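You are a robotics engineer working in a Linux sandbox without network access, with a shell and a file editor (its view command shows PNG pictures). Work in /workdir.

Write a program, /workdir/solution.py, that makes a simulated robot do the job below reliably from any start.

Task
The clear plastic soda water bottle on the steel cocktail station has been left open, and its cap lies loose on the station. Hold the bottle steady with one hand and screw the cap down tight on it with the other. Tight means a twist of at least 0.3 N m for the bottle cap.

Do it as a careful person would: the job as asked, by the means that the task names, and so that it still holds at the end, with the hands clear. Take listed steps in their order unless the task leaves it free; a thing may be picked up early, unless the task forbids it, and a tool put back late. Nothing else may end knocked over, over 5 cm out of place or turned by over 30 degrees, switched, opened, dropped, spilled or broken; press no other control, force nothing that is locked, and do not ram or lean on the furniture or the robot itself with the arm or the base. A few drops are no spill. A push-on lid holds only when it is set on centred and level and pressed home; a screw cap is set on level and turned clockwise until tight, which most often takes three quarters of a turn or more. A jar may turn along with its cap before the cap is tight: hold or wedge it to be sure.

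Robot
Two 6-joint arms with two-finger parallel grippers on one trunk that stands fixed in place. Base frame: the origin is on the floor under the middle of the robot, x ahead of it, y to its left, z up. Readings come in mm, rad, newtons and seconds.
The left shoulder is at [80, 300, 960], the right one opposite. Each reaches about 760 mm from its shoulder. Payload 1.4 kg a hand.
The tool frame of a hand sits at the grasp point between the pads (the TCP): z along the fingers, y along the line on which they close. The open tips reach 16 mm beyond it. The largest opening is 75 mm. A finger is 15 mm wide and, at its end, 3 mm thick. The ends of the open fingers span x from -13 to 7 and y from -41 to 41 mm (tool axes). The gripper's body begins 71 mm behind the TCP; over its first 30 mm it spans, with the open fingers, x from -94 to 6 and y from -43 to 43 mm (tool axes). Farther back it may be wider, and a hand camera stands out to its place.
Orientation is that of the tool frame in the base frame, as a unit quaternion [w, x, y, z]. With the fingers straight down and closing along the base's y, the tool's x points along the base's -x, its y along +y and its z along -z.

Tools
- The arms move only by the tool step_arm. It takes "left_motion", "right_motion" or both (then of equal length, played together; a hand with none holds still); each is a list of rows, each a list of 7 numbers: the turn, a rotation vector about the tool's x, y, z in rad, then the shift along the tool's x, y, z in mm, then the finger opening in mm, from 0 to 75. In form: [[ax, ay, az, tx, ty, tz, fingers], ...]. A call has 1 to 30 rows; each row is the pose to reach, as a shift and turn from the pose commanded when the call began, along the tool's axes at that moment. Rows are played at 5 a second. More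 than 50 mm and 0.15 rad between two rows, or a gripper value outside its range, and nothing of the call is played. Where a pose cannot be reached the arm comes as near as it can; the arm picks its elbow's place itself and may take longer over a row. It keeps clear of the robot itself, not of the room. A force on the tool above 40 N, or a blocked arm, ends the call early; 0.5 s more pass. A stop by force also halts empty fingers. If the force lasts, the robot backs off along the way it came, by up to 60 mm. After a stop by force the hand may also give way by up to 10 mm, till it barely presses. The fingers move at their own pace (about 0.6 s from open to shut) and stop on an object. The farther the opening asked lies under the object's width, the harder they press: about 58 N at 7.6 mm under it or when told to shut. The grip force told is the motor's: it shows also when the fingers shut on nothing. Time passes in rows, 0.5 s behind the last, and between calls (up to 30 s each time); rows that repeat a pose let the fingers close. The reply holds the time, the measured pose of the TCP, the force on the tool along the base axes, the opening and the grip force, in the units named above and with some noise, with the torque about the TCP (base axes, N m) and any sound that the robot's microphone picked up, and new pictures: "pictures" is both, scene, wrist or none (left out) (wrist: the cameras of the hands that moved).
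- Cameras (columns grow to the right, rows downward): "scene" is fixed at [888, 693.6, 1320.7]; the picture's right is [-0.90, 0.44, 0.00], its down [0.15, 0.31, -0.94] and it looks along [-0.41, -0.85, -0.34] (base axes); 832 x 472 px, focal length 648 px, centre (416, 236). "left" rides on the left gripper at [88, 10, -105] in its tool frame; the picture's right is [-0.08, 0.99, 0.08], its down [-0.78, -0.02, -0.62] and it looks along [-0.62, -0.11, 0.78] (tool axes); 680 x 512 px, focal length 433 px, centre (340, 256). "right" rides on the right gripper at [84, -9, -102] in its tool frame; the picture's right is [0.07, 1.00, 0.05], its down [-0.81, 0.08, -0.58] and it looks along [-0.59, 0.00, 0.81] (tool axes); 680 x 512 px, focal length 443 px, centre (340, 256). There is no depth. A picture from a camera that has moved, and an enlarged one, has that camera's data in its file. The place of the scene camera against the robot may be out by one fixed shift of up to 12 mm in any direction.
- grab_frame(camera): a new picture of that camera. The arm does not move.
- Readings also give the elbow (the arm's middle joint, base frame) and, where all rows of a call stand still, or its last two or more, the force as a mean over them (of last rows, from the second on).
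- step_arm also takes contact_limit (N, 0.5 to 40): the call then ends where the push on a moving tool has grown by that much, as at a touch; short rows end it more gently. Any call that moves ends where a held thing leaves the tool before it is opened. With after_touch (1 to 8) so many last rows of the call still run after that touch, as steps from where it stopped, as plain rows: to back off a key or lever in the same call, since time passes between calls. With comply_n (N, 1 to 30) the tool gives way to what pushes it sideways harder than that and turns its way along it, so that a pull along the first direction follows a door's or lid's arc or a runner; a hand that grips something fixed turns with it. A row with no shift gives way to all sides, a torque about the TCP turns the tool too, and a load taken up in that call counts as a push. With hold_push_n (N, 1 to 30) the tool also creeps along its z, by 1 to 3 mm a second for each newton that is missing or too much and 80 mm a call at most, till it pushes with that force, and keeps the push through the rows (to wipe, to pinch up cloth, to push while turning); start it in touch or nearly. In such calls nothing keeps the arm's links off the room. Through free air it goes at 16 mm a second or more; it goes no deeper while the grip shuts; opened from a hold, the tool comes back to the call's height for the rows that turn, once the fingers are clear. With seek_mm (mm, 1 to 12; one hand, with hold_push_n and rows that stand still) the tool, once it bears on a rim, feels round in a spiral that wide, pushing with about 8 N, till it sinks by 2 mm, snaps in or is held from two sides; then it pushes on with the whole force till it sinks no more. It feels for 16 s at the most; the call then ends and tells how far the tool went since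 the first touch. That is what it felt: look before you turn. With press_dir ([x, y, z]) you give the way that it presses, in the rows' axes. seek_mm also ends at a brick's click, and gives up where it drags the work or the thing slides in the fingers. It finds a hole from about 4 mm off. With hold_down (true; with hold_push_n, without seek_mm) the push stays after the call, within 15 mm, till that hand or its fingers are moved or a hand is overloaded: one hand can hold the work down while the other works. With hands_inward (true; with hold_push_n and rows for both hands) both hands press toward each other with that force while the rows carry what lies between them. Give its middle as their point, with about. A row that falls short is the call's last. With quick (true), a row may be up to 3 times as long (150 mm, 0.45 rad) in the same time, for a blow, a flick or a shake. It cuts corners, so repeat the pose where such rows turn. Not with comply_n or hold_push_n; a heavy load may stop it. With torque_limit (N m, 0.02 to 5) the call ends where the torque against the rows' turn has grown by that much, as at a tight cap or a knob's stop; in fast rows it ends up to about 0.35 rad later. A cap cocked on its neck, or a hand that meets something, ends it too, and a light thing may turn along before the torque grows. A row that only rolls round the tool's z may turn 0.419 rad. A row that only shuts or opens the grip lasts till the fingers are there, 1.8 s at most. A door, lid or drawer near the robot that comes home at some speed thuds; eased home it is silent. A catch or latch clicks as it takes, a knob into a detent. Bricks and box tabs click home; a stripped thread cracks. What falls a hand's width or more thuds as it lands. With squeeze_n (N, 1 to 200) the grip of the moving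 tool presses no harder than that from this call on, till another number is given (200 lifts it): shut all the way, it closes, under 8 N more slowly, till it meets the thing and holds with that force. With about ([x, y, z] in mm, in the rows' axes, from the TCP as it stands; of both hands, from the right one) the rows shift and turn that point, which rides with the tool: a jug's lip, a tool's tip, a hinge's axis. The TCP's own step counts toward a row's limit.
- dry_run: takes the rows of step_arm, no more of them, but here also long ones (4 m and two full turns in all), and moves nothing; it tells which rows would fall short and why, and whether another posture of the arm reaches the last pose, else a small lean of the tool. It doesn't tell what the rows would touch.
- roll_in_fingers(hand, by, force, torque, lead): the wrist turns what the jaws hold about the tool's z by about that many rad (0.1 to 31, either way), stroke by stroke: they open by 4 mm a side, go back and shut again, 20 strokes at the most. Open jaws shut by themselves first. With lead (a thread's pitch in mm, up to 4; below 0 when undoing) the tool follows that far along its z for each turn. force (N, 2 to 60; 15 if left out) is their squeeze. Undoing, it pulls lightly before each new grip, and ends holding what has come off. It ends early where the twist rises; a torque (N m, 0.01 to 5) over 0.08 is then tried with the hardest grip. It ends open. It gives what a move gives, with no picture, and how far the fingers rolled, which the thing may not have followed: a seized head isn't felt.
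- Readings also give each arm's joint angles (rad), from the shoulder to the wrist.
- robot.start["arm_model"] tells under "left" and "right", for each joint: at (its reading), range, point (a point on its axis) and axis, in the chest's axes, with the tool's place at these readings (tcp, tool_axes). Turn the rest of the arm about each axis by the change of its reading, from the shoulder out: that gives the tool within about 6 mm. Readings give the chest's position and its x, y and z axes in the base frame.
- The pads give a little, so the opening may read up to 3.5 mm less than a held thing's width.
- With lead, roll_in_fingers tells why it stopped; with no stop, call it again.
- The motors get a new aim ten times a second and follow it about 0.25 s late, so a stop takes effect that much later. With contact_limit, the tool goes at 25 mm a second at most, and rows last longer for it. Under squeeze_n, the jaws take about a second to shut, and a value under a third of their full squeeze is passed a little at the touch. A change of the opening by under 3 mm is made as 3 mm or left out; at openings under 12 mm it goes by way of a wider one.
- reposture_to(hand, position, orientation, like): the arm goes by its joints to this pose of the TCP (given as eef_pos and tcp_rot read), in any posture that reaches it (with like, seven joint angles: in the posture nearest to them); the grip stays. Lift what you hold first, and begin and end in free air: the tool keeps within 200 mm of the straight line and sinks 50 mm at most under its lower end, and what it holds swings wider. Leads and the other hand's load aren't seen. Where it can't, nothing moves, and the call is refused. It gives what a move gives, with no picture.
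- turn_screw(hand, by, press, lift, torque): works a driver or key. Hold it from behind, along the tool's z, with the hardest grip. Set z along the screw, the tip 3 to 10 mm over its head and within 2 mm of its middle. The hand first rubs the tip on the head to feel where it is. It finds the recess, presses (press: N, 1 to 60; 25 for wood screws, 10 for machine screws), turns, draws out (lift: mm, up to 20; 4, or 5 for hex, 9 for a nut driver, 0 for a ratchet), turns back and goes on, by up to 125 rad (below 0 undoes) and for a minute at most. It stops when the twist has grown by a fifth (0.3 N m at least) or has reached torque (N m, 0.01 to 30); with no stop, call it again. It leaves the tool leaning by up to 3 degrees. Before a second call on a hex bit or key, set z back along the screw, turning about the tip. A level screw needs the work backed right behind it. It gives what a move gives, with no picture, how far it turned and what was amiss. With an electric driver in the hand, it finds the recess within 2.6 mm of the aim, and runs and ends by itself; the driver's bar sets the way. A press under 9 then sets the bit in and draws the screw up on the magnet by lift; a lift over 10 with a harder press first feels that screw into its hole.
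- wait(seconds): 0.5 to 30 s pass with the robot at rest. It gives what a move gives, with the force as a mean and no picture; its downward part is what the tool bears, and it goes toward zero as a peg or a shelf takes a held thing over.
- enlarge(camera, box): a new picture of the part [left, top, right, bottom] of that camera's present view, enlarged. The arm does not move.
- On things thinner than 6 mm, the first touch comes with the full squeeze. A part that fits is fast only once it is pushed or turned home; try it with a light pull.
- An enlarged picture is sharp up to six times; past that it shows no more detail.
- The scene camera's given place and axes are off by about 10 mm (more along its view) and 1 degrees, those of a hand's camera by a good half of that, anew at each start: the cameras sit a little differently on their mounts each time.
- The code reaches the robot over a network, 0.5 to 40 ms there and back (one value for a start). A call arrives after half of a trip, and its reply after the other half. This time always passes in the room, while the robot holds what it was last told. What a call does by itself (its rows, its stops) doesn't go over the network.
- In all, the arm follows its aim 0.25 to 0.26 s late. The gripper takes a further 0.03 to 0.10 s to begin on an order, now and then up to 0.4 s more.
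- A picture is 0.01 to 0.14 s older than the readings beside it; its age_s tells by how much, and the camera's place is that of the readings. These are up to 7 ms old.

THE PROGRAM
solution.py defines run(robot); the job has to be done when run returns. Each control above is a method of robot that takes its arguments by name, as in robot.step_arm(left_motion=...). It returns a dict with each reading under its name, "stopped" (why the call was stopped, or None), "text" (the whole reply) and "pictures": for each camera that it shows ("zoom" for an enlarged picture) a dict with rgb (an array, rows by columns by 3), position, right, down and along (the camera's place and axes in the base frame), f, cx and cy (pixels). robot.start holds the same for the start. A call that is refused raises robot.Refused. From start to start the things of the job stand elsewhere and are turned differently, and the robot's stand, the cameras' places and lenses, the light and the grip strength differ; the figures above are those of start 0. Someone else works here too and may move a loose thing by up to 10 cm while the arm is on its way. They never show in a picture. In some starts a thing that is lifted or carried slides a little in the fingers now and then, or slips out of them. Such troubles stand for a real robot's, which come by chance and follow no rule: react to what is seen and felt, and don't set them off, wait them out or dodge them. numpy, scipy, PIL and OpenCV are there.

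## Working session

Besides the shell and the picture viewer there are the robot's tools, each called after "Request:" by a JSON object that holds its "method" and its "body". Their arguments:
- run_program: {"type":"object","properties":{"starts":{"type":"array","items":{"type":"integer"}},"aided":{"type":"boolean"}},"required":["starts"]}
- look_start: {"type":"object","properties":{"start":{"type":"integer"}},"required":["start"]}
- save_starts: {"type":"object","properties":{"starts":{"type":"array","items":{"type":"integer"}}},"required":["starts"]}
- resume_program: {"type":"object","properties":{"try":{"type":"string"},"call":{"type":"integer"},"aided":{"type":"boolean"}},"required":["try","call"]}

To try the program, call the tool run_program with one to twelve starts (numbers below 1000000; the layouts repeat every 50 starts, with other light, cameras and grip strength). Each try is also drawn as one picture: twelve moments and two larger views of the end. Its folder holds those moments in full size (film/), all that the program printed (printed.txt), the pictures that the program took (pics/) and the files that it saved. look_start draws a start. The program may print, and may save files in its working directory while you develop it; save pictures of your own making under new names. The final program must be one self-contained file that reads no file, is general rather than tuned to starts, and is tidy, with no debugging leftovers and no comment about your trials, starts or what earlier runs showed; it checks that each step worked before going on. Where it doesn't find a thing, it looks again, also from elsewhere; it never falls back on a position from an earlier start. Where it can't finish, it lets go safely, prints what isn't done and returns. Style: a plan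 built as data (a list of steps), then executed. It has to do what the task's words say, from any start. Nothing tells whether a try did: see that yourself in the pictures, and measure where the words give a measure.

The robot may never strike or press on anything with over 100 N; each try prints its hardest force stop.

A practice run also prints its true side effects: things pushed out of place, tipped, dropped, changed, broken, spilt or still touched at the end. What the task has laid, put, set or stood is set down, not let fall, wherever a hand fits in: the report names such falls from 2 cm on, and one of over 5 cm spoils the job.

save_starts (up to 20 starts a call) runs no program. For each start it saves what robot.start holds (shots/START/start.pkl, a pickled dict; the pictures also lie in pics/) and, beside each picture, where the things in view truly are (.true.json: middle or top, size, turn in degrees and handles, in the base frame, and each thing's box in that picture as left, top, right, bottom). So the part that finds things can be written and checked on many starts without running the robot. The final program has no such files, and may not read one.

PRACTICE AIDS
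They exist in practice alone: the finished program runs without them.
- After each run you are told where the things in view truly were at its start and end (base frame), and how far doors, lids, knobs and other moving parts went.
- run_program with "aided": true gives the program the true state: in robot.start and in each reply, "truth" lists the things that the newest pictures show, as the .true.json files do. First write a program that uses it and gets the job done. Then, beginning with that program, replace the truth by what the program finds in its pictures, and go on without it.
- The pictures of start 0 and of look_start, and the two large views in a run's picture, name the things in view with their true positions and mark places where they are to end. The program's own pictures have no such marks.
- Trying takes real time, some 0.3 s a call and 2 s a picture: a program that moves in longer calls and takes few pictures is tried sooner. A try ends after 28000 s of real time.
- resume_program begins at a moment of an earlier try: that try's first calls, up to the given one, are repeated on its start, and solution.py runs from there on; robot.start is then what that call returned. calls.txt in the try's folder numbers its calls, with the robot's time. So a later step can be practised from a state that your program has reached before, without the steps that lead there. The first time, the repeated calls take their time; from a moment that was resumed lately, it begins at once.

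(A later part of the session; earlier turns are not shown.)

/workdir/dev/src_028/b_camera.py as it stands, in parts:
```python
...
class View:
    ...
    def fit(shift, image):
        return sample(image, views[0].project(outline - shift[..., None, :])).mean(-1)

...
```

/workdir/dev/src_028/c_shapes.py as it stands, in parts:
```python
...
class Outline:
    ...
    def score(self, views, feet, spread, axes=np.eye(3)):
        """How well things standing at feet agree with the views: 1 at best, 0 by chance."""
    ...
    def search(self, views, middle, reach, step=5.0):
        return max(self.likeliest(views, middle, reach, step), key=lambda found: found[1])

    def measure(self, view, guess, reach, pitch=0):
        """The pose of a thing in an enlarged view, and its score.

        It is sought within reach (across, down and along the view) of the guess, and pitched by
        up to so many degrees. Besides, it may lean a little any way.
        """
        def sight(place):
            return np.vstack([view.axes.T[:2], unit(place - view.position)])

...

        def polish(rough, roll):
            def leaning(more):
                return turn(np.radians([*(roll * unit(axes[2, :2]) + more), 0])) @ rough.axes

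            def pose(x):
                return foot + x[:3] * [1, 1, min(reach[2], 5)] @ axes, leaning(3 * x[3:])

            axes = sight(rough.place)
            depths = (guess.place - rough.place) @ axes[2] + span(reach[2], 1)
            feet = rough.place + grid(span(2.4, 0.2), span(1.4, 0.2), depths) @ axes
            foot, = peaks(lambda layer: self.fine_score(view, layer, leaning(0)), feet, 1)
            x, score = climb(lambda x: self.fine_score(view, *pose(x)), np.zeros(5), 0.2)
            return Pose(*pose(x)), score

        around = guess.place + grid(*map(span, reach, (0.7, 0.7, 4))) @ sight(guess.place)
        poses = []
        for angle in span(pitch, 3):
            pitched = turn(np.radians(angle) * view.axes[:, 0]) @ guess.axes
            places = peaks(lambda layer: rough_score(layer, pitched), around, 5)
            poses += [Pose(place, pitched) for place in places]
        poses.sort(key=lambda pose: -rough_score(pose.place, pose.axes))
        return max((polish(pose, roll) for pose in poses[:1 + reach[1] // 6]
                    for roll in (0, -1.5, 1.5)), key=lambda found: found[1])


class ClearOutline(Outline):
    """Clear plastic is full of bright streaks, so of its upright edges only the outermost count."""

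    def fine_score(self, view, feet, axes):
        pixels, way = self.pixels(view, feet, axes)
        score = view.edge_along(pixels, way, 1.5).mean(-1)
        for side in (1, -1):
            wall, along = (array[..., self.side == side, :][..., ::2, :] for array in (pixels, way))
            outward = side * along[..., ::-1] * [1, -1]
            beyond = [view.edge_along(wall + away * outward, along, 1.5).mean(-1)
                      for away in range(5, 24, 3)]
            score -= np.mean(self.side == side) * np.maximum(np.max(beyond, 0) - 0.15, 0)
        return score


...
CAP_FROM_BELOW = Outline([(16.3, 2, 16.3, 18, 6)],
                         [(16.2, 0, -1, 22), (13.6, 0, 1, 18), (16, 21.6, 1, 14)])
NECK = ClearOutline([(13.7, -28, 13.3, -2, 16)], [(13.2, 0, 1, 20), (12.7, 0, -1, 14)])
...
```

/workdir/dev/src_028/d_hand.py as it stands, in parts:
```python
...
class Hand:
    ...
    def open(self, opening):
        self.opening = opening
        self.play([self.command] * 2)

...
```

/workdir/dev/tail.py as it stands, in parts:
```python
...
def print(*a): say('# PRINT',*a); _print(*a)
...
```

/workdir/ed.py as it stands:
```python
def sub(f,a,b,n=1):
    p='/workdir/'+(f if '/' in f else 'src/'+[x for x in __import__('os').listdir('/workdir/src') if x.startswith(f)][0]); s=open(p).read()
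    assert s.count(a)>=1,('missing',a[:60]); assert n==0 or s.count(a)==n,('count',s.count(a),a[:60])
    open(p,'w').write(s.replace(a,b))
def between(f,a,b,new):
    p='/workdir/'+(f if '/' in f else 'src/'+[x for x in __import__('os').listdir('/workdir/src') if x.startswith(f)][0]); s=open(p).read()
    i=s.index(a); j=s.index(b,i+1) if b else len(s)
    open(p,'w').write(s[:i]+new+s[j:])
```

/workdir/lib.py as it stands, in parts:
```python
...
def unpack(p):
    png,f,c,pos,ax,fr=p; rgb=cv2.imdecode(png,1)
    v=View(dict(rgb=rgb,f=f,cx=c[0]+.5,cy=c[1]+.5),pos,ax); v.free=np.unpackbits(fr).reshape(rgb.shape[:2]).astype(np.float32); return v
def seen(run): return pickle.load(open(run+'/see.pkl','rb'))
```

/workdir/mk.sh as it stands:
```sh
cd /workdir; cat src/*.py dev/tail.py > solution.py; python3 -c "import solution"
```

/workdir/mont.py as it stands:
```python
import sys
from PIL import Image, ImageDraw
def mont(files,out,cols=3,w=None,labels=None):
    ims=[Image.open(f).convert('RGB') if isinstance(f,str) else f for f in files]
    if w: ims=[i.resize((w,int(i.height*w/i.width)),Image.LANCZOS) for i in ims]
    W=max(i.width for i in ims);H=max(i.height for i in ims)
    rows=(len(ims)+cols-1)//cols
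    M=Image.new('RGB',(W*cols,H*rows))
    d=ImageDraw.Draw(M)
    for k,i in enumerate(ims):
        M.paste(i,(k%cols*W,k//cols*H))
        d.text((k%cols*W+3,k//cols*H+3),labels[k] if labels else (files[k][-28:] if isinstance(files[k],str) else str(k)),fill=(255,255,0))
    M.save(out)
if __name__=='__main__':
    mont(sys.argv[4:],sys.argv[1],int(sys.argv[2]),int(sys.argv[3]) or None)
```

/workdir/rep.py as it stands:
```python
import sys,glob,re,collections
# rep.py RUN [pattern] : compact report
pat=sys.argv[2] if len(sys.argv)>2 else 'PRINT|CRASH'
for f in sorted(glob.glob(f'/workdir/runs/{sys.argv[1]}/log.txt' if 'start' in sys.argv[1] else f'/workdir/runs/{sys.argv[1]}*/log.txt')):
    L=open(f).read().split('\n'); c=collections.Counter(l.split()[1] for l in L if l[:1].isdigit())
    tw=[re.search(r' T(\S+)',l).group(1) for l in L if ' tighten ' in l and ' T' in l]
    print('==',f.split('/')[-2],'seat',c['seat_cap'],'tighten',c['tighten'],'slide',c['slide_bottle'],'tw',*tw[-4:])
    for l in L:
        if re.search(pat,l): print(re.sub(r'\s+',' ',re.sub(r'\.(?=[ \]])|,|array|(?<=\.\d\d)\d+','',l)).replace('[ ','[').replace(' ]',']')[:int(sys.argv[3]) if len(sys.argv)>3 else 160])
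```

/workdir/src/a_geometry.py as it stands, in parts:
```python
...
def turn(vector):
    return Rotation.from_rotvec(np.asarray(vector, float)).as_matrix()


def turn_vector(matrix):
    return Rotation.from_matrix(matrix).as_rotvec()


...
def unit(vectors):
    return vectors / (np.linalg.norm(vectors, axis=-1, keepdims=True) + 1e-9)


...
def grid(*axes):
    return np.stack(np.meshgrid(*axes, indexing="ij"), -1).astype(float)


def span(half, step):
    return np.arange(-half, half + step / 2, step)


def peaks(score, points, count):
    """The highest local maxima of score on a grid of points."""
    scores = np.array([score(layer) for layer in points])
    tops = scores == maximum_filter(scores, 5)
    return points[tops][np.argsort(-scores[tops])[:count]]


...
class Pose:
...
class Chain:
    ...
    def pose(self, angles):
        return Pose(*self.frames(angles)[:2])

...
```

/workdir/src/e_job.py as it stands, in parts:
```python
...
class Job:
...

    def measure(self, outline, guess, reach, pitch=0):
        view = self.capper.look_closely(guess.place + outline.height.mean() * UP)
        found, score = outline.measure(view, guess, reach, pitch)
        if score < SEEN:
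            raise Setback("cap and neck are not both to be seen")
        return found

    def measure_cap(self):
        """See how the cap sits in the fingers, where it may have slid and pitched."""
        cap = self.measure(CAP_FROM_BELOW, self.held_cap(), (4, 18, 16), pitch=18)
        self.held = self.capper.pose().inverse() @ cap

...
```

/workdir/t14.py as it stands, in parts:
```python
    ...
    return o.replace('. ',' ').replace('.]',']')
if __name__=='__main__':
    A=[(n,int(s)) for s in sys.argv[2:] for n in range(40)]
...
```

Request:
{"method": "run_program", "body": {"starts": [487,537,461,466,470,471,478,479,480,484,486,489]}}

```text
start 487: the program ran to its end; ended at 254 s after 163 calls; force stops 0; side effects: none; picture: runs/030_start487/film.png
truly, at the start (base frame, mm): soda water bottle middle [641.0, -76.0, 903.0], turned -77.0 degrees; bottle cap middle [553.0, 61.0, 797.0], turned 153.0 degrees; still water bottle middle [793.0, -186.0, 878.0], turned -67.0 degrees
truly, at the end (base frame, mm): soda water bottle middle [639.0, -72.0, 903.0], turned -75.0 degrees; bottle cap middle [639.0, -72.0, 1013.0], turned -162.0 degrees
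The cap is screwed on tight.

start 537: the program ran to its end; ended at 255 s after 170 calls; force stops 0; side effects: none; picture: runs/030_start537/film.png
truly, at the start (base frame, mm): soda water bottle middle [641.0, -76.0, 903.0], turned -77.0 degrees; bottle cap middle [553.0, 61.0, 797.0], turned 153.0 degrees; still water bottle middle [793.0, -186.0, 878.0], turned -67.0 degrees; bottle cap middle [793.0, -186.0, 962.0], turned -67.0 degrees
truly, at the end (base frame, mm): soda water bottle middle [640.0, -72.0, 903.0], turned -77.0 degrees; bottle cap middle [640.0, -72.0, 1013.0], turned -178.0 degrees
The cap is screwed on tight.

start 461: the program ran to its end; ended at 267 s after 167 calls; force stops 0; side effects: none; picture: runs/030_start461/film.png
truly, at the start (base frame, mm): soda water bottle middle [579.0, -118.0, 896.0], turned 89.0 degrees; still water bottle middle [609.0, -195.0, 870.0], turned -55.0 degrees; bottle cap middle [609.0, -195.0, 955.0], turned -55.0 degrees; bottle cap middle [623.0, 134.0, 789.0], turned 77.0 degrees; rinse tin middle [735.0, -410.0, 866.0], turned 91.0 degrees
truly, at the end (base frame, mm): soda water bottle middle [579.0, -120.0, 896.0], turned 87.0 degrees; bottle cap middle [579.0, -120.0, 1006.0], turned 141.0 degrees; bottle cap middle [609.0, -195.0, 955.0], turned -55.0 degrees; still water bottle middle [609.0, -195.0, 870.0], turned -55.0 degrees; bottle cap middle [616.0, -446.0, 945.0], turned -143.0 degrees; lime juice bottle middle [616.0, -446.0, 865.0], turned -143.0 degrees; bar spoon middle [729.0, -377.0, 954.0], turned -178.0 degrees
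The cap is screwed on tight.

start 466: the program ran to its end; ended at 246 s after 160 calls; force stops 0; side effects: none; picture: runs/030_start466/film.png
truly, at the start (base frame, mm): soda water bottle middle [634.0, -109.0, 899.0], turned -161.0 degrees; still water bottle middle [597.0, -210.0, 873.0], turned -99.0 degrees; bottle cap middle [597.0, -210.0, 958.0], turned -99.0 degrees; lime juice bottle middle [606.0, -454.0, 868.0], turned -72.0 degrees; bottle cap middle [598.0, 120.0, 792.0], turned 70.0 degrees; whisky bottle middle [690.0, -555.0, 911.0], turned 114.0 degrees
truly, at the end (base frame, mm): soda water bottle middle [629.0, -102.0, 899.0], turned -169.0 degrees; bottle cap middle [597.0, -210.0, 958.0], turned -99.0 degrees; still water bottle middle [597.0, -210.0, 873.0], turned -99.0 degrees; bottle cap middle [606.0, -454.0, 948.0], turned -72.0 degrees; bottle cap middle [629.0, -102.0, 1009.0], turned 74.0 degrees; lime juice bottle middle [606.0, -454.0, 868.0], turned -72.0 degrees; bar spoon middle [715.0, -387.0, 957.0], turned 158.0 degrees; rinse tin middle [707.0, -419.0, 869.0], turned 68.0 degrees
The cap is screwed on tight.

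start 470: the program ran to its end; ended at 245 s after 161 calls; force stops 0; side effects: none; picture: runs/030_start470/film.png
truly, at the start (base frame, mm): soda water bottle middle [608.0, -66.0, 898.0], turned -53.0 degrees; still water bottle middle [601.0, -261.0, 872.0], turned -152.0 degrees; bottle cap middle [601.0, -261.0, 957.0], turned -152.0 degrees; lime juice bottle middle [585.0, -497.0, 867.0], turned -65.0 degrees; bottle cap middle [623.0, 67.0, 791.0], turned 100.0 degrees
truly, at the end (base frame, mm): soda water bottle middle [603.0, -63.0, 898.0], turned -51.0 degrees; bottle cap middle [601.0, -261.0, 957.0], turned -152.0 degrees; still water bottle middle [601.0, -261.0, 872.0], turned -152.0 degrees; bottle cap middle [603.0, -63.0, 1008.0], turned 173.0 degrees; bottle cap middle [585.0, -497.0, 947.0], turned -65.0 degrees; lime juice bottle middle [585.0, -497.0, 867.0], turned -65.0 degrees
The cap is screwed on tight.

start 471: the program ran to its end; ended at 267 s after 175 calls; force stops 0; side effects: none; picture: runs/030_start471/film.png
truly, at the start (base frame, mm): soda water bottle middle [634.0, -103.0, 899.0], turned 128.0 degrees; still water bottle middle [599.0, -313.0, 874.0], turned -150.0 degrees; bottle cap middle [599.0, -313.0, 958.0], turned -150.0 degrees; lime juice bottle middle [571.0, -549.0, 869.0], turned -132.0 degrees; bottle cap middle [571.0, -549.0, 949.0], turned -132.0 degrees; sugar syrup bottle middle [552.0, -654.0, 902.0], turned -146.0 degrees; bottle cap middle [684.0, -11.0, 793.0], turned 80.0 degrees; whisky bottle middle [623.0, -672.0, 912.0], turned 145.0 degrees
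truly, at the end (base frame, mm): soda water bottle middle [629.0, -94.0, 899.0], turned 129.0 degrees; bottle cap middle [599.0, -313.0, 958.0], turned -150.0 degrees; still water bottle middle [599.0, -313.0, 874.0], turned -150.0 degrees; bottle cap middle [629.0, -94.0, 1010.0], turned 151.0 degrees; bottle cap middle [571.0, -549.0, 949.0], turned -132.0 degrees; lime juice bottle middle [571.0, -549.0, 869.0], turned -132.0 degrees
The cap is screwed on tight.

start 478: the program ran to its end; ended at 241 s after 157 calls; force stops 0; side effects: none; picture: runs/030_start478/film.png
truly, at the start (base frame, mm): soda water bottle middle [625.0, -96.0, 903.0], turned -14.0 degrees; still water bottle middle [619.0, -184.0, 877.0], turned -39.0 degrees; bottle cap middle [619.0, -184.0, 962.0], turned -39.0 degrees; bottle cap middle [616.0, 146.0, 796.0], turned 34.0 degrees
truly, at the end (base frame, mm): soda water bottle middle [621.0, -92.0, 903.0], turned -9.0 degrees; bottle cap middle [619.0, -184.0, 962.0], turned -39.0 degrees; bottle cap middle [602.0, -427.0, 952.0], turned -114.0 degrees; bottle cap middle [621.0, -92.0, 1013.0], turned 40.0 degrees; still water bottle middle [619.0, -184.0, 877.0], turned -39.0 degrees; lime juice bottle middle [602.0, -427.0, 872.0], turned -114.0 degrees
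The cap is screwed on tight.

start 479: the program ran to its end; ended at 370 s after 230 calls; force stops 0; side effects: none; picture: runs/030_start479/film.png
truly, at the start (base frame, mm): soda water bottle middle [588.0, -213.0, 897.0], turned -102.0 degrees; still water bottle middle [605.0, -312.0, 872.0], turned -134.0 degrees; bottle cap middle [605.0, -312.0, 956.0], turned -134.0 degrees; lime juice bottle middle [568.0, -545.0, 867.0], turned -153.0 degrees; bottle cap middle [568.0, -545.0, 946.0], turned -153.0 degrees; sugar syrup bottle middle [565.0, -629.0, 900.0], turned -62.0 degrees; bottle cap middle [657.0, 33.0, 791.0], turned 90.0 degrees; whisky bottle middle [632.0, -645.0, 910.0], turned 99.0 degrees; rinse tin middle [764.0, -520.0, 867.0], turned 46.0 degrees
truly, at the end (base frame, mm): soda water bottle middle [586.0, -208.0, 897.0], turned -103.0 degrees; bottle cap middle [586.0, -208.0, 1007.0], turned 137.0 degrees; bottle cap middle [605.0, -312.0, 956.0], turned -134.0 degrees; still water bottle middle [605.0, -312.0, 872.0], turned -134.0 degrees; bottle cap middle [568.0, -545.0, 946.0], turned -153.0 degrees; lime juice bottle middle [568.0, -545.0, 867.0], turned -153.0 degrees
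Could not set the cap on the neck: the cap does not go down on the neck.
The cap is screwed on tight.

start 480: the program ran to its end; ended at 263 s after 164 calls; force stops 0; side effects: none; picture: runs/030_start480/film.png
truly, at the start (base frame, mm): soda water bottle middle [635.0, -188.0, 893.0], turned -83.0 degrees; still water bottle middle [586.0, -269.0, 867.0], turned -149.0 degrees; bottle cap middle [586.0, -269.0, 952.0], turned -149.0 degrees; lime juice bottle middle [558.0, -527.0, 863.0], turned -64.0 degrees; bottle cap middle [634.0, 48.0, 786.0], turned 103.0 degrees
truly, at the end (base frame, mm): soda water bottle middle [633.0, -184.0, 893.0], turned -95.0 degrees; bottle cap middle [586.0, -269.0, 952.0], turned -149.0 degrees; still water bottle middle [586.0, -269.0, 867.0], turned -149.0 degrees; bottle cap middle [633.0, -184.0, 1003.0], turned 89.0 degrees
The cap is screwed on tight.

start 484: the program ran to its end; ended at 265 s after 169 calls; force stops 0; side effects: none; picture: runs/030_start484/film.png
truly, at the start (base frame, mm): soda water bottle middle [637.0, -13.0, 888.0], turned -86.0 degrees; still water bottle middle [635.0, -268.0, 863.0], turned -107.0 degrees; bottle cap middle [635.0, -268.0, 947.0], turned -107.0 degrees; lime juice bottle middle [607.0, -513.0, 858.0], turned -58.0 degrees; bottle cap middle [607.0, -513.0, 938.0], turned -58.0 degrees; sugar syrup bottle middle [594.0, -610.0, 891.0], turned -122.0 degrees; bottle cap middle [594.0, -610.0, 1004.0], turned -122.0 degrees; bottle cap middle [684.0, 43.0, 782.0], turned 116.0 degrees; rinse tin middle [767.0, -473.0, 858.0], turned 55.0 degrees; bar spoon middle [781.0, -444.0, 946.0], turned 146.0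 degrees; whisky bottle middle [668.0, -613.0, 901.0], turned 151.0 degrees; speed pourer middle [668.0, -613.0, 1058.0], turned 151.0 degrees
truly, at the end (base frame, mm): soda water bottle middle [634.0, -9.0, 888.0], turned -86.0 degrees; bottle cap middle [635.0, -268.0, 947.0], turned -107.0 degrees; still water bottle middle [635.0, -268.0, 863.0], turned -107.0 degrees; bottle cap middle [607.0, -513.0, 938.0], turned -58.0 degrees; bottle cap middle [634.0, -9.0, 999.0], turned -179.0 degrees; lime juice bottle middle [607.0, -513.0, 858.0], turned -58.0 degrees; bottle cap middle [594.0, -610.0, 1004.0], turned -122.0 degrees
The cap is screwed on tight.

start 486: the program ran to its end; ended at 256 s after 164 calls; force stops 0; side effects: none; picture: runs/030_start486/film.png
truly, at the start (base frame, mm): soda water bottle middle [593.0, -18.0, 904.0], turned -174.0 degrees; still water bottle middle [570.0, -268.0, 878.0], turned -124.0 degrees; bottle cap middle [570.0, -268.0, 963.0], turned -124.0 degrees; lime juice bottle middle [562.0, -507.0, 873.0], turned -98.0 degrees; bottle cap middle [562.0, -507.0, 953.0], turned -98.0 degrees; sugar syrup bottle middle [535.0, -607.0, 907.0], turned -76.0 degrees; bottle cap middle [640.0, 43.0, 797.0], turned 35.0 degrees; whisky bottle middle [610.0, -619.0, 916.0], turned 112.0 degrees
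truly, at the end (base frame, mm): soda water bottle middle [591.0, -15.0, 904.0], turned -171.0 degrees; bottle cap middle [570.0, -268.0, 963.0], turned -124.0 degrees; still water bottle middle [570.0, -268.0, 878.0], turned -124.0 degrees; bottle cap middle [562.0, -507.0, 953.0], turned -98.0 degrees; bottle cap middle [591.0, -15.0, 1014.0], turned 87.0 degrees; lime juice bottle middle [562.0, -507.0, 873.0], turned -98.0 degrees; sugar syrup bottle middle [535.0, -607.0, 907.0], turned -76.0 degrees
The cap is screwed on tight.

start 489: the program ran to its end; ended at 242 s after 160 calls; force stops 0; side effects: none; picture: runs/030_start489/film.png
truly, at the start (base frame, mm): soda water bottle middle [669.0, -38.0, 894.0], turned 59.0 degrees; still water bottle middle [670.0, -276.0, 869.0], turned -69.0 degrees; bottle cap middle [670.0, -276.0, 953.0], turned -69.0 degrees; lime juice bottle middle [659.0, -497.0, 864.0], turned -65.0 degrees; bottle cap middle [659.0, -497.0, 943.0], turned -65.0 degrees; bottle cap middle [666.0, 51.0, 788.0], turned 95.0 degrees; sugar syrup bottle middle [678.0, -613.0, 897.0], turned -147.0 degrees; bar spoon middle [811.0, -418.0, 952.0], turned -140.0 degrees; bottle cap middle [678.0, -613.0, 1010.0], turned -147.0 degrees
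truly, at the end (base frame, mm): soda water bottle middle [668.0, -34.0, 894.0], turned 47.0 degrees; bottle cap middle [670.0, -276.0, 953.0], turned -69.0 degrees; still water bottle middle [670.0, -276.0, 869.0], turned -69.0 degrees; bottle cap middle [659.0, -497.0, 943.0], turned -65.0 degrees; bottle cap middle [668.0, -34.0, 1004.0], turned 143.0 degrees; lime juice bottle middle [659.0, -497.0, 864.0], turned -65.0 degrees
The cap is screwed on tight.
```

```bash
cd /workdir && cp -r src dev/src_030; python3 rep.py 030 | cut -c1-110 | grep ==;  python3 rep.py 030_start479 'seat_cap|PRINT|NECK|CAP_F|reach' 120 | head -50
```

```text
== 030_start461 seat 3 tighten 44 slide 12 tw 0.55/-0.43 0.55/-0.48 0.67/-0.49 0.21/-0.08
== 030_start466 seat 8 tighten 41 slide 15 tw 0.51/-0.34 0.5/-0.32 0.56/-0.58 0.01/-0.01
== 030_start470 seat 2 tighten 40 slide 14 tw 0.21/-0.08 0.54/-0.42 0.76/-0.68 0.05/-0.14
== 030_start471 seat 2 tighten 42 slide 15 tw 0.54/-0.5 0.6/-0.5 0.59/-0.54 0.14/-0.25
== 030_start478 seat 2 tighten 40 slide 14 tw 0.14/-0.24 0.56/-0.48 0.66/-0.53 0.02/-0.03
== 030_start479 seat 8 tighten 42 slide 29 tw 0.57/-0.45 0.56/-0.49 0.76/-0.65 0.02/-0.06
== 030_start480 seat 2 tighten 43 slide 14 tw 0.54/-0.45 0.59/-0.47 0.67/-0.5 0.15/-0.03
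== 030_start484 seat 3 tighten 39 slide 23 tw 0.57/-0.45 0.26/-0.11 0.64/-0.47 0.09/-0.17
== 030_start486 seat 2 tighten 41 slide 23 tw 0.54/-0.47 0.2/-0.14 0.77/-0.71 0.17/-0.16
== 030_start487 seat 2 tighten 39 slide 0 tw 0.51/-0.45 0.14/-0.01 0.56/-0.55 0.16/-0.05
== 030_start489 seat 3 tighten 41 slide 17 tw 0.35/-0.37 0.49/-0.49 0.64/-0.47 0.03/-0.04
== 030_start537 seat 2 tighten 41 slide 14 tw 0.54/-0.46 0.59/-0.51 0.76/-0.59 0.12/-0.15
== 030_start479 seat 8 tighten 42 slide 29 tw 0.57/-0.45 0.56/-0.49 0.76/-0.65 0.02/-0.06
#b out of reach 20 ((-102.46) (Stand(foot=([614.4 -74.3 779.8]) heading=(45.75)) [(-19.03) (-26.53) (-34.03) (-41.53) (-
# 9 CAP_F lean[-7.7 5] s0.54 moved[15.6 -8.6 -10.5]
# 10 NECK lean[0.1 0.9] s0.54 moved[3.3 6 6.4] rel[4.4 6 -17.4]
# 11 CAP_F lean[-9.1 2.5] s0.57 moved[-13 7 8.7]
# 12 NECK lean[-0.2 1.3] s0.59 moved[-8.5 -2.8 2.6] rel[-8.4 -2.3 -11.4]
# 13 NECK lean[-3.2 2.7] s0.54 moved[1.8 3.5 -1.3] rel[3.4 3.7 -7.6]
# 14 NECK lean[-0.4 1.4] s0.46 moved[1.3 1.9 -2.1] rel[2.1 3.2 -8.4]
# 15 NECK lean[-0.3 1.4] s0.51 moved[-0.2 -0.8 -2] rel[-1 -0.6 -8.3]
77 seat_cap l t135 p[616 -64 1034] e[1.8 2.5 5.2] r[-0.4 -0.3 0.1] o34.2 rel[2.7 2.6 -5.8] T0.0/-0.07 
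78 seat_cap l t137 p[617 -64 1034] e[2.7 2 9.8] r[-0.8 -0.9 0.1] o34.2 rel[3.9 2 -6.2] T0.03/-0.04 
79 seat_cap l t138 p[618 -65 1034] e[3.3 1.5 14.4] r[-1.2 -1.4 0.1] o34.2 rel[4.6 1.4 -6.6] T0.01/-0.02 
80 seat_cap l t139 p[618 -65 1033] e[3.4 1.4 19.1] r[-1.5 -1.9 0.1] o34.2 rel[4.8 1.2 -6.9] T0.01/-0.08 
# PRINT Could not set the cap on the neck: the cap does not go down on the neck.
#b out of reach 20 ((-102.46) (Stand(foot=([614.4 -74.3 779.8]) heading=(45.75)) [(-19.03) (-26.53) (-34.03) (-41.53) (-
# 19 CAP_F lean[-6.7 3.1] s0.53 moved[11.7 -8 -12.4]
# 20 NECK lean[1.4 0.4] s0.59 moved[5.3 7.4 6.9] rel[6.1 7.5 -16.2]
# 21 CAP_F lean[5.6 -2.9] s0.71 moved[-13.5 8.9 16.2]
# 22 NECK lean[-0.8 0.7] s0.64 moved[-1.7 1.5 -1] rel[-1.3 0.6 -14.7]
# 23 NECK lean[-1 0.6] s0.67 moved[-0.2 -0.2 0.2] rel[0.6 -0.9 -4.3]
138 seat_cap l t242 p[623 -68 1030] e[1.6 -1.2 10.4] r[-0.9 -1.6 -0.2] o34.2 rel[2.1 -1.1 -0.7] T0.03/-0.06 
# 24 NECK lean[-1.3 0.4] s0.66 moved[0.1 0.1 0] rel[-2.1 1.2 0.7]
140 seat_cap l t244 p[621 -66 1030] e[1.6 -0.5 11] r[-1 -1.6 -0.2] o34.2 rel[-0.1 0.7 -0.4] T0.0/-0.09 
# 25 NECK lean[-0.5 0.3] s0.59 moved[-0.1 0.1 0.5] rel[-0 -0.6 0.9]
142 seat_cap l t245 p[619 -66 1027] e[1.1 -0.7 7.6] r[-0.6 -1.2 -0.2] o34.2 rel[-2.1 0.8 -4.1] T-0.04/-0.06 
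143 seat_cap l t246 p[618 -65 1018] e[0.1 0.6 4.1] r[-0.3 -0.6 -0.2] o34.2 rel[-3.1 2.2 -12.6] T0.01/-0.05 
# PRINT The cap is screwed on tight.
```

```bash
cd /workdir && cat vm.py; python3 vm.py 2 030_start479:9,11,19,21
```

```text
from lib import *
# vm.py run:idx,idx ... -> overlay montage
ims=[];lab=[]
for a in sys.argv[2:]:
    run,idx=a.split(':'); S=seen('runs/'+run)
    for i in (map(int,idx.split(',')) if idx else [i for i,s in enumerate(S) if s[0]=='NECK']):
        n,vs,args,res,tr=S[i]
        for pv in vs:
            v=unpack(pv); O=globals()[n]
            if len(res)==3:
                it=[(O.pixels(v,res[0],res[1])[0],(255,0,0))]

            else: it=[(O.pixels(v,res[0])[0],(255,0,0))]
            ims.append(draw(v,it)); lab.append(f'{run}:{i}')
c=int(sys.argv[1]); mont(ims,'pics/m.png',c,min(680,1560//c),lab)
```

View /workdir/pics/m.png

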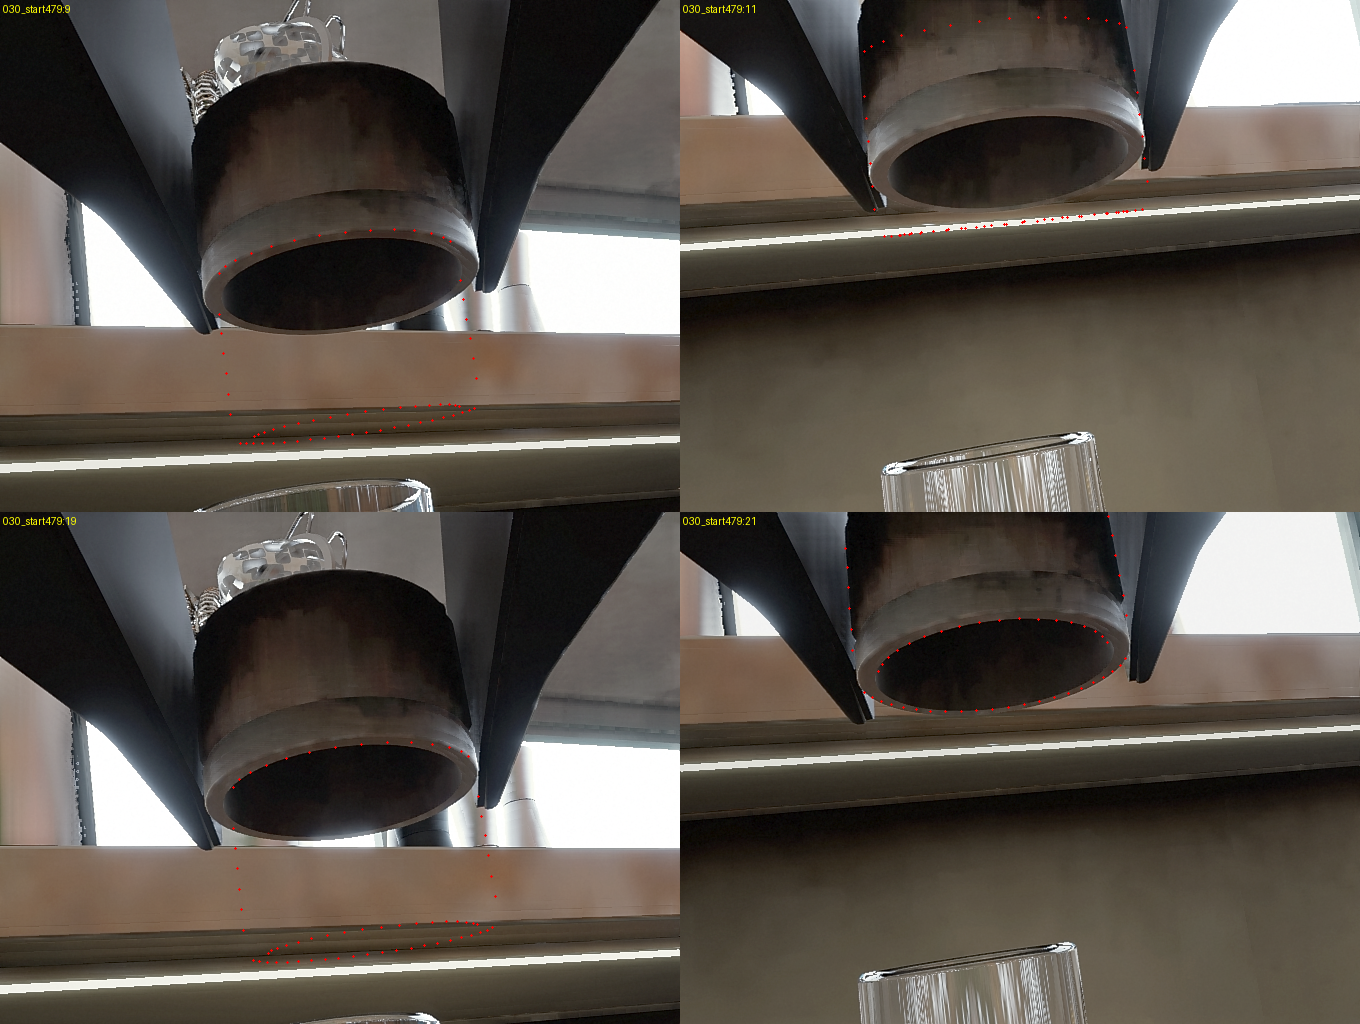

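```bash
cd /workdir && cat > t20.py <<'E'
from lib import *
from multiprocessing import Pool
def cands(self, view, guess, reach, pitch):
    def sight(place): return np.vstack([view.axes.T[:2], unit(place - view.position)])
    def rough_score(feet, axes): return self.score([view], feet, 6.0, axes)
    around = guess.place + grid(*map(span, reach, (0.7, 0.7, 4))) @ sight(guess.place)
    out=[]
    for angle in span(pitch, 3):
        pitched = turn(np.radians(angle) * view.axes[:, 0]) @ guess.axes
        for p in peaks(lambda layer: rough_score(layer, pitched), around, 5):
            out.append((rough_score(p,pitched),sight(guess.place)@(p-guess.place),angle,np.degrees(np.arcsin(unit(p-view.position)@pitched[:,2]))))
    return sorted(out,key=lambda x:-x[0])
if __name__=='__main__':
    S=seen('runs/030_start479')
    for i in (9,):
        n,vs,a,res,tr=S[i]
        for c in cands(CAP_FROM_BELOW,unpack(vs[0]),Pose(a[0],a[1]),*a[2:])[:14]: print('%.2f'%c[0],c[1].round(1),c[2],'open %.0f'%c[3])
    R=[]
    for r in sorted(glob.glob('runs/02[5-9]_*')+glob.glob('runs/030_*')):
        if not glob.glob(r+'/see.pkl'): continue
        for i,(n,vs,a,res,tr) in enumerate(seen(r)):
            if n=='CAP_FROM_BELOW':
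                pos,ax=vs[0][3],vs[0][4]; d=np.vstack([ax.T[:2],unit(a[0]-pos)])@(res[0]-a[0])
                R.append((r[5:]+':%d'%i,res[2],d,np.degrees(np.arcsin(unit(res[0]-pos)@res[1][:,2])),np.degrees(turn_vector(res[1]@a[1].T))@ax[:,0]))
    print(len(R),'score',np.percentile([x[1] for x in R],[0,5,50,95]).round(2),'open',np.percentile([x[3] for x in R],[0,5,50,95]).round(0),'d',np.percentile([x[2] for x in R],[5,50,95],axis=0).round(1))
    for x in R:
        if abs(x[2][1])>4 or abs(x[2][2])>8 or x[3]<10 or x[1]<0.45: print(x[0],'%.2f'%x[1],x[2].round(1),'open %.0f pitch %.0f'%x[3:])
E
python3 t20.py
```

```text
1.33 [ -1.4 -17.1   9. ] -12.0 open 2
1.33 [ -1.4 -16.4   8.9] -15.0 open -1
1.28 [ -1.2 -17.4  13. ] -9.0 open 5
1.26 [ -0.7 -16.4   9. ] -18.0 open -3
1.18 [ -1.9 -17.4  12.9] -6.0 open 8
1.18 [ -2.1 -13.5  -3.2] -12.0 open 3
1.08 [ -1.9 -18.1  13. ] -3.0 open 11
1.05 [ -2.4 -14.   -7.2] -6.0 open 8
0.99 [-0.3  2.   3.8] 0.0 open 22
0.98 [-0.3  2.   3.8] 3.0 open 25
0.89 [ -2.4 -14.   -7.2] -3.0 open 11
0.88 [ -2.3 -18.3  16.9] 0.0 open 14
0.86 [ 0.2  1.6 -0.1] -3.0 open 19
0.85 [  1.2 -18.3  17.1] 0.0 open 14
140 score [0.5 0.5 0.6 0.7] open [ 0. 19. 25. 29.] d [[-1.  -0.6 -3.6]
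 [ 0.   0.1 -0.1]
 [ 1.1  3.3  3.1]]
026_start327:8 0.58 [ 1.4 -6.8  0.4] open 20 pitch -5
027_start339:9 0.69 [-0.2 -5.8  4.3] open 27 pitch 3
029_start451:9 0.50 [-0.1  4.3  0.7] open 28 pitch 0
030_start479:9 0.54 [ -1.3 -16.8  12.9] open 5 pitch -9
030_start479:11 0.57 [  0.8  12.2 -14. ] open 0 pitch -9
030_start479:19 0.53 [ -3.1 -16.8   8.8] open 6 pitch -8
030_start479:21 0.71 [  3.   19.8 -14.4] open 20 pitch 6
030_start489:7 0.68 [-1.  -5.3  2.4] open 22 pitch 0
```

```bash
cd /workdir && PYTHONPATH=/workdir python3 - <<'E'
from ed import *
between('c_','    def measure(self, view, guess, reach, pitch=0):','        def polish(','''    def measure(self, view, guess, reach, pitch=0, doubt=0.0):
        """The pose of a thing in an enlarged view, and its score.

        It is sought within reach (across, down and along the view) of the guess, and pitched by
        up to so many degrees. Besides, it may lean a little any way. Against other fits, each mm
        beside the guess costs the part `doubt` of the score.
        """
        def sight(place):
            return np.vstack([view.axes.T[:2], unit(place - view.position)])

        def trust(feet):
            beside = np.cross(feet - guess.place, sight(guess.place)[2])
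            return 1 - doubt * np.linalg.norm(beside, axis=-1)

        def rough_scores(feet):
            return trust(feet) * np.array([self.score([view], feet, 6.0, axes) for axes in pitched])

''')
between('c_','        poses = []\n','\n\nclass ClearOutline','''        pitched = turn(np.radians(span(pitch, 3))[:, None] * view.axes[:, 0]) @ guess.axes
        places = peaks(lambda layer: rough_scores(layer).max(0), around, 1 + reach[1] // 6)
        fits = [polish(Pose(place, pitched[rough_scores(place).argmax()]), roll)
                for place in places for roll in (0, -1.5, 1.5)]
        return max(fits, key=lambda fit: fit[1] * trust(fit[0].place))
''')
sub('e_','def measure(self, outline, guess, reach, pitch=0):','def measure(self, outline, guess, reach, **options):')
sub('e_','outline.measure(view, guess, reach, pitch)','outline.measure(view, guess, reach, **options)')
sub('e_','(4, 18, 16), pitch=18)','(4, 18, 16), pitch=18, doubt=0.015)')
E
sh mk.sh; cat > t21.py <<'E'
from lib import *
from multiprocessing import Pool
def f(r):
    o=[]
    for i,(n,vs,a,res,tr) in enumerate(seen(r)):
        if n=='CAP_FROM_BELOW':
            v=unpack(vs[0]); p,s=CAP_FROM_BELOW.measure(v,Pose(a[0],a[1]),(4,18,16),pitch=18,doubt=0.015)
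            M=np.vstack([v.axes.T[:2],unit(a[0]-v.position)])
            o.append((r[5:]+':%d'%i,res[2],s,M@(res[0]-a[0]),M@(p.place-a[0])))
            if '479' not in r: break
    return o
if __name__=='__main__':
    R=sum(Pool(2).map(f,sorted(x[:-8] for x in glob.glob('runs/02[3-9]_*/see.pkl')+glob.glob('runs/030_*/see.pkl'))),[])
    print(len(R),np.percentile([np.abs(x[3]-x[4]) for x in R],[50,90],axis=0).round(2),np.mean([x[2]-x[1] for x in R]))
    for x in R:
        if np.abs(x[3]-x[4]).max()>1.5 or abs(x[4][1])>5: print(x[0],'%.2f %.2f'%x[1:3],x[3].round(1),x[4].round(1))
E
time python3 t21.py
```

```text
92 [[0.  0.  0. ]
 [0.6 0.6 3.4]] -0.000460086727623723
024_start306:8 0.56 0.49 [ 0.2  2.6 -0.8] [0.9 3.2 3.4]
024_start308:10 0.39 0.60 [-1.7 -6.1  5.3] [ 1.2 -7.4 -3.4]
024_start311:10 0.31 0.69 [-1.2 -7.9 -9.9] [ -1.4 -11.9  -4.4]
025_start300:8 0.66 0.59 [ 0.6  1.2 -0.7] [1.  1.4 2.6]
026_start317:10 0.54 0.49 [-0.2  0.1  0.4] [-0.5  0.5  3. ]
026_start318:10 0.59 0.54 [ 0.7  1.4 -1.4] [1.2 1.7 0.8]
026_start327:8 0.58 0.58 [ 1.4 -6.8  0.4] [ 1.4 -6.8  0.4]
026_start332:8 0.62 0.58 [ 0.5  1.7 -1.2] [1.1 2.2 2.1]
027_start339:9 0.69 0.69 [-0.2 -5.8  4.3] [-0.2 -5.8  4.3]
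027_start355:9 0.50 0.44 [ 1.2  3.3 -0.6] [ 1.   3.  -3.1]
027_start360:7 0.62 0.55 [-0.3  2.1 -2.2] [0.2 2.5 1.5]
028_start412:9 0.56 0.50 [-0.4  3.  -1.2] [-0.1  3.9  1.7]
028_start428:7 0.51 0.50 [-0.4 -0.5 -5.9] [-2.1 -0.4 -0.8]
029_start454:9 0.60 0.52 [-0.4 -0.3 -3.1] [ 0.4 -1.1  2.2]
030_start466:7 0.59 0.58 [-1.   1.3 -2.4] [-1.3  0.6 -5.3]
030_start479:9 0.54 0.57 [ -1.3 -16.8  12.9] [0.3 1.6 0.8]
030_start479:11 0.57 0.61 [  0.8  12.2 -14. ] [ 5.5  2.5 16.3]
030_start479:19 0.53 0.60 [ -3.1 -16.8   8.8] [0.1 2.5 0.7]
030_start479:21 0.71 0.71 [  3.   19.8 -14.4] [  3.   19.8 -14.4]
030_start487:9 0.62 0.54 [-0.2  2.8 -4.3] [ 1.   2.9 -1.6]
030_start489:7 0.68 0.63 [-1.  -5.3  2.4] [-1.  -4.9  5.1]
030_start537:7 0.69 0.59 [ 0.5  2.7 -0. ] [1.3 3.3 3.3]
real	2m58.531s
user	5m32.643s
sys	0m0.998s
```

```bash
cd /workdir && PYTHONPATH=/workdir python3 - <<'E'
from ed import *
sub('c_','''        def rough_scores(feet):
            return trust(feet) * np.array([self.score([view], feet, 6.0, axes) for axes in pitched])
''','''        def rough_score(feet, axes):
            return trust(feet) * self.score([view], feet, 6.0, axes)
''')
between('c_','        pitched = turn(np.radians(span','\n\nclass ClearOutline','''        poses = []
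        for angle in span(pitch, 3):
            pitched = turn(np.radians(angle) * view.axes[:, 0]) @ guess.axes
            places = peaks(lambda layer: rough_score(layer, pitched), around, 5)
            poses += [Pose(place, pitched) for place in places]
        poses.sort(key=lambda pose: -rough_score(pose.place, pose.axes))
        fits = [polish(pose, roll) for pose in poses[:1 + reach[1] // 6 + pitch // 4]
                for roll in (0, -1.5, 1.5)]
        return max(fits, key=lambda fit: trust(fit[0].place) * fit[1])
''')
E
sh mk.sh; time python3 t21.py
```

```text
92 [[0.  0.  0. ]
 [0.1 0.  0.2]] 0.010381030340793714
024_start308:10 0.39 0.72 [-1.7 -6.1  5.3] [ 1.  -7.5 -5. ]
024_start311:10 0.31 0.69 [-1.2 -7.9 -9.9] [ -1.4 -11.9  -4.4]
026_start327:8 0.58 0.58 [ 1.4 -6.8  0.4] [ 1.4 -6.8  0.4]
027_start339:9 0.69 0.69 [-0.2 -5.8  4.3] [-0.2 -5.8  4.3]
030_start479:9 0.54 0.57 [ -1.3 -16.8  12.9] [0.3 1.6 0.8]
030_start479:11 0.57 0.66 [  0.8  12.2 -14. ] [  1.3  19.6 -18.1]
030_start479:19 0.53 0.60 [ -3.1 -16.8   8.8] [0.1 2.5 0.7]
030_start479:21 0.71 0.57 [  3.   19.8 -14.4] [6.3 7.4 7.3]
030_start489:7 0.68 0.68 [-1.  -5.3  2.4] [-1.  -5.3  2.4]
real	4m33.921s
user	8m38.109s
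sys	0m0.832s
```

```bash
cd /workdir; python3 - <<'E'
import glob,re
import numpy as np
R=[]
for f in sorted(glob.glob('runs/02[5-9]_*/log.txt')+glob.glob('runs/030_*/log.txt')):
    L=[l for l in open(f) if re.match(r'# \d+ NECK',l)][:3]
    if len(L)<3: continue
    s=[float(re.search(r' s(\d\.\d+)',l)[1]) for l in L]; m=[np.array(re.search(r'moved\[([^\]]*)',l)[1].split(),float) for l in L]
    R.append((f[5:17],s,m))
print(len(R),np.percentile([r[1] for r in R],[0,5,50],axis=0).round(2)); print(np.percentile([r[2][0] for r in R],[0,5,50,95,100],axis=0).round(1))
for r in R:
    if np.linalg.norm(r[2][1])>4.5 or min(r[1])<0.5: print(r[0],r[1],*r[2])
E
```

```text
65 [[0.48 0.41 0.48]
 [0.53 0.54 0.57]
 [0.6  0.62 0.66]]
[[-11.5  -8.2  -3.6]
 [ -9.5  -3.   -1. ]
 [  2.    5.4   4.1]
 [ 11.3  12.3   7.6]
 [ 17.7  14.8   8.6]]
028_start418 [0.49, 0.41, 0.48] [12.4  5.1  4.9] [-0.5 -0.8 -0.3] [-1.1  1.2  3.1]
030_start470 [0.48, 0.61, 0.6] [-1.4  6.6  0.1] [ 0.2 -0.   1.4] [ 0.4 -0.3 -1.8]
030_start479 [0.54, 0.59, 0.54] [3.3 6.  6.4] [-8.5 -2.8  2.6] [ 1.8  3.5 -1.3]
```

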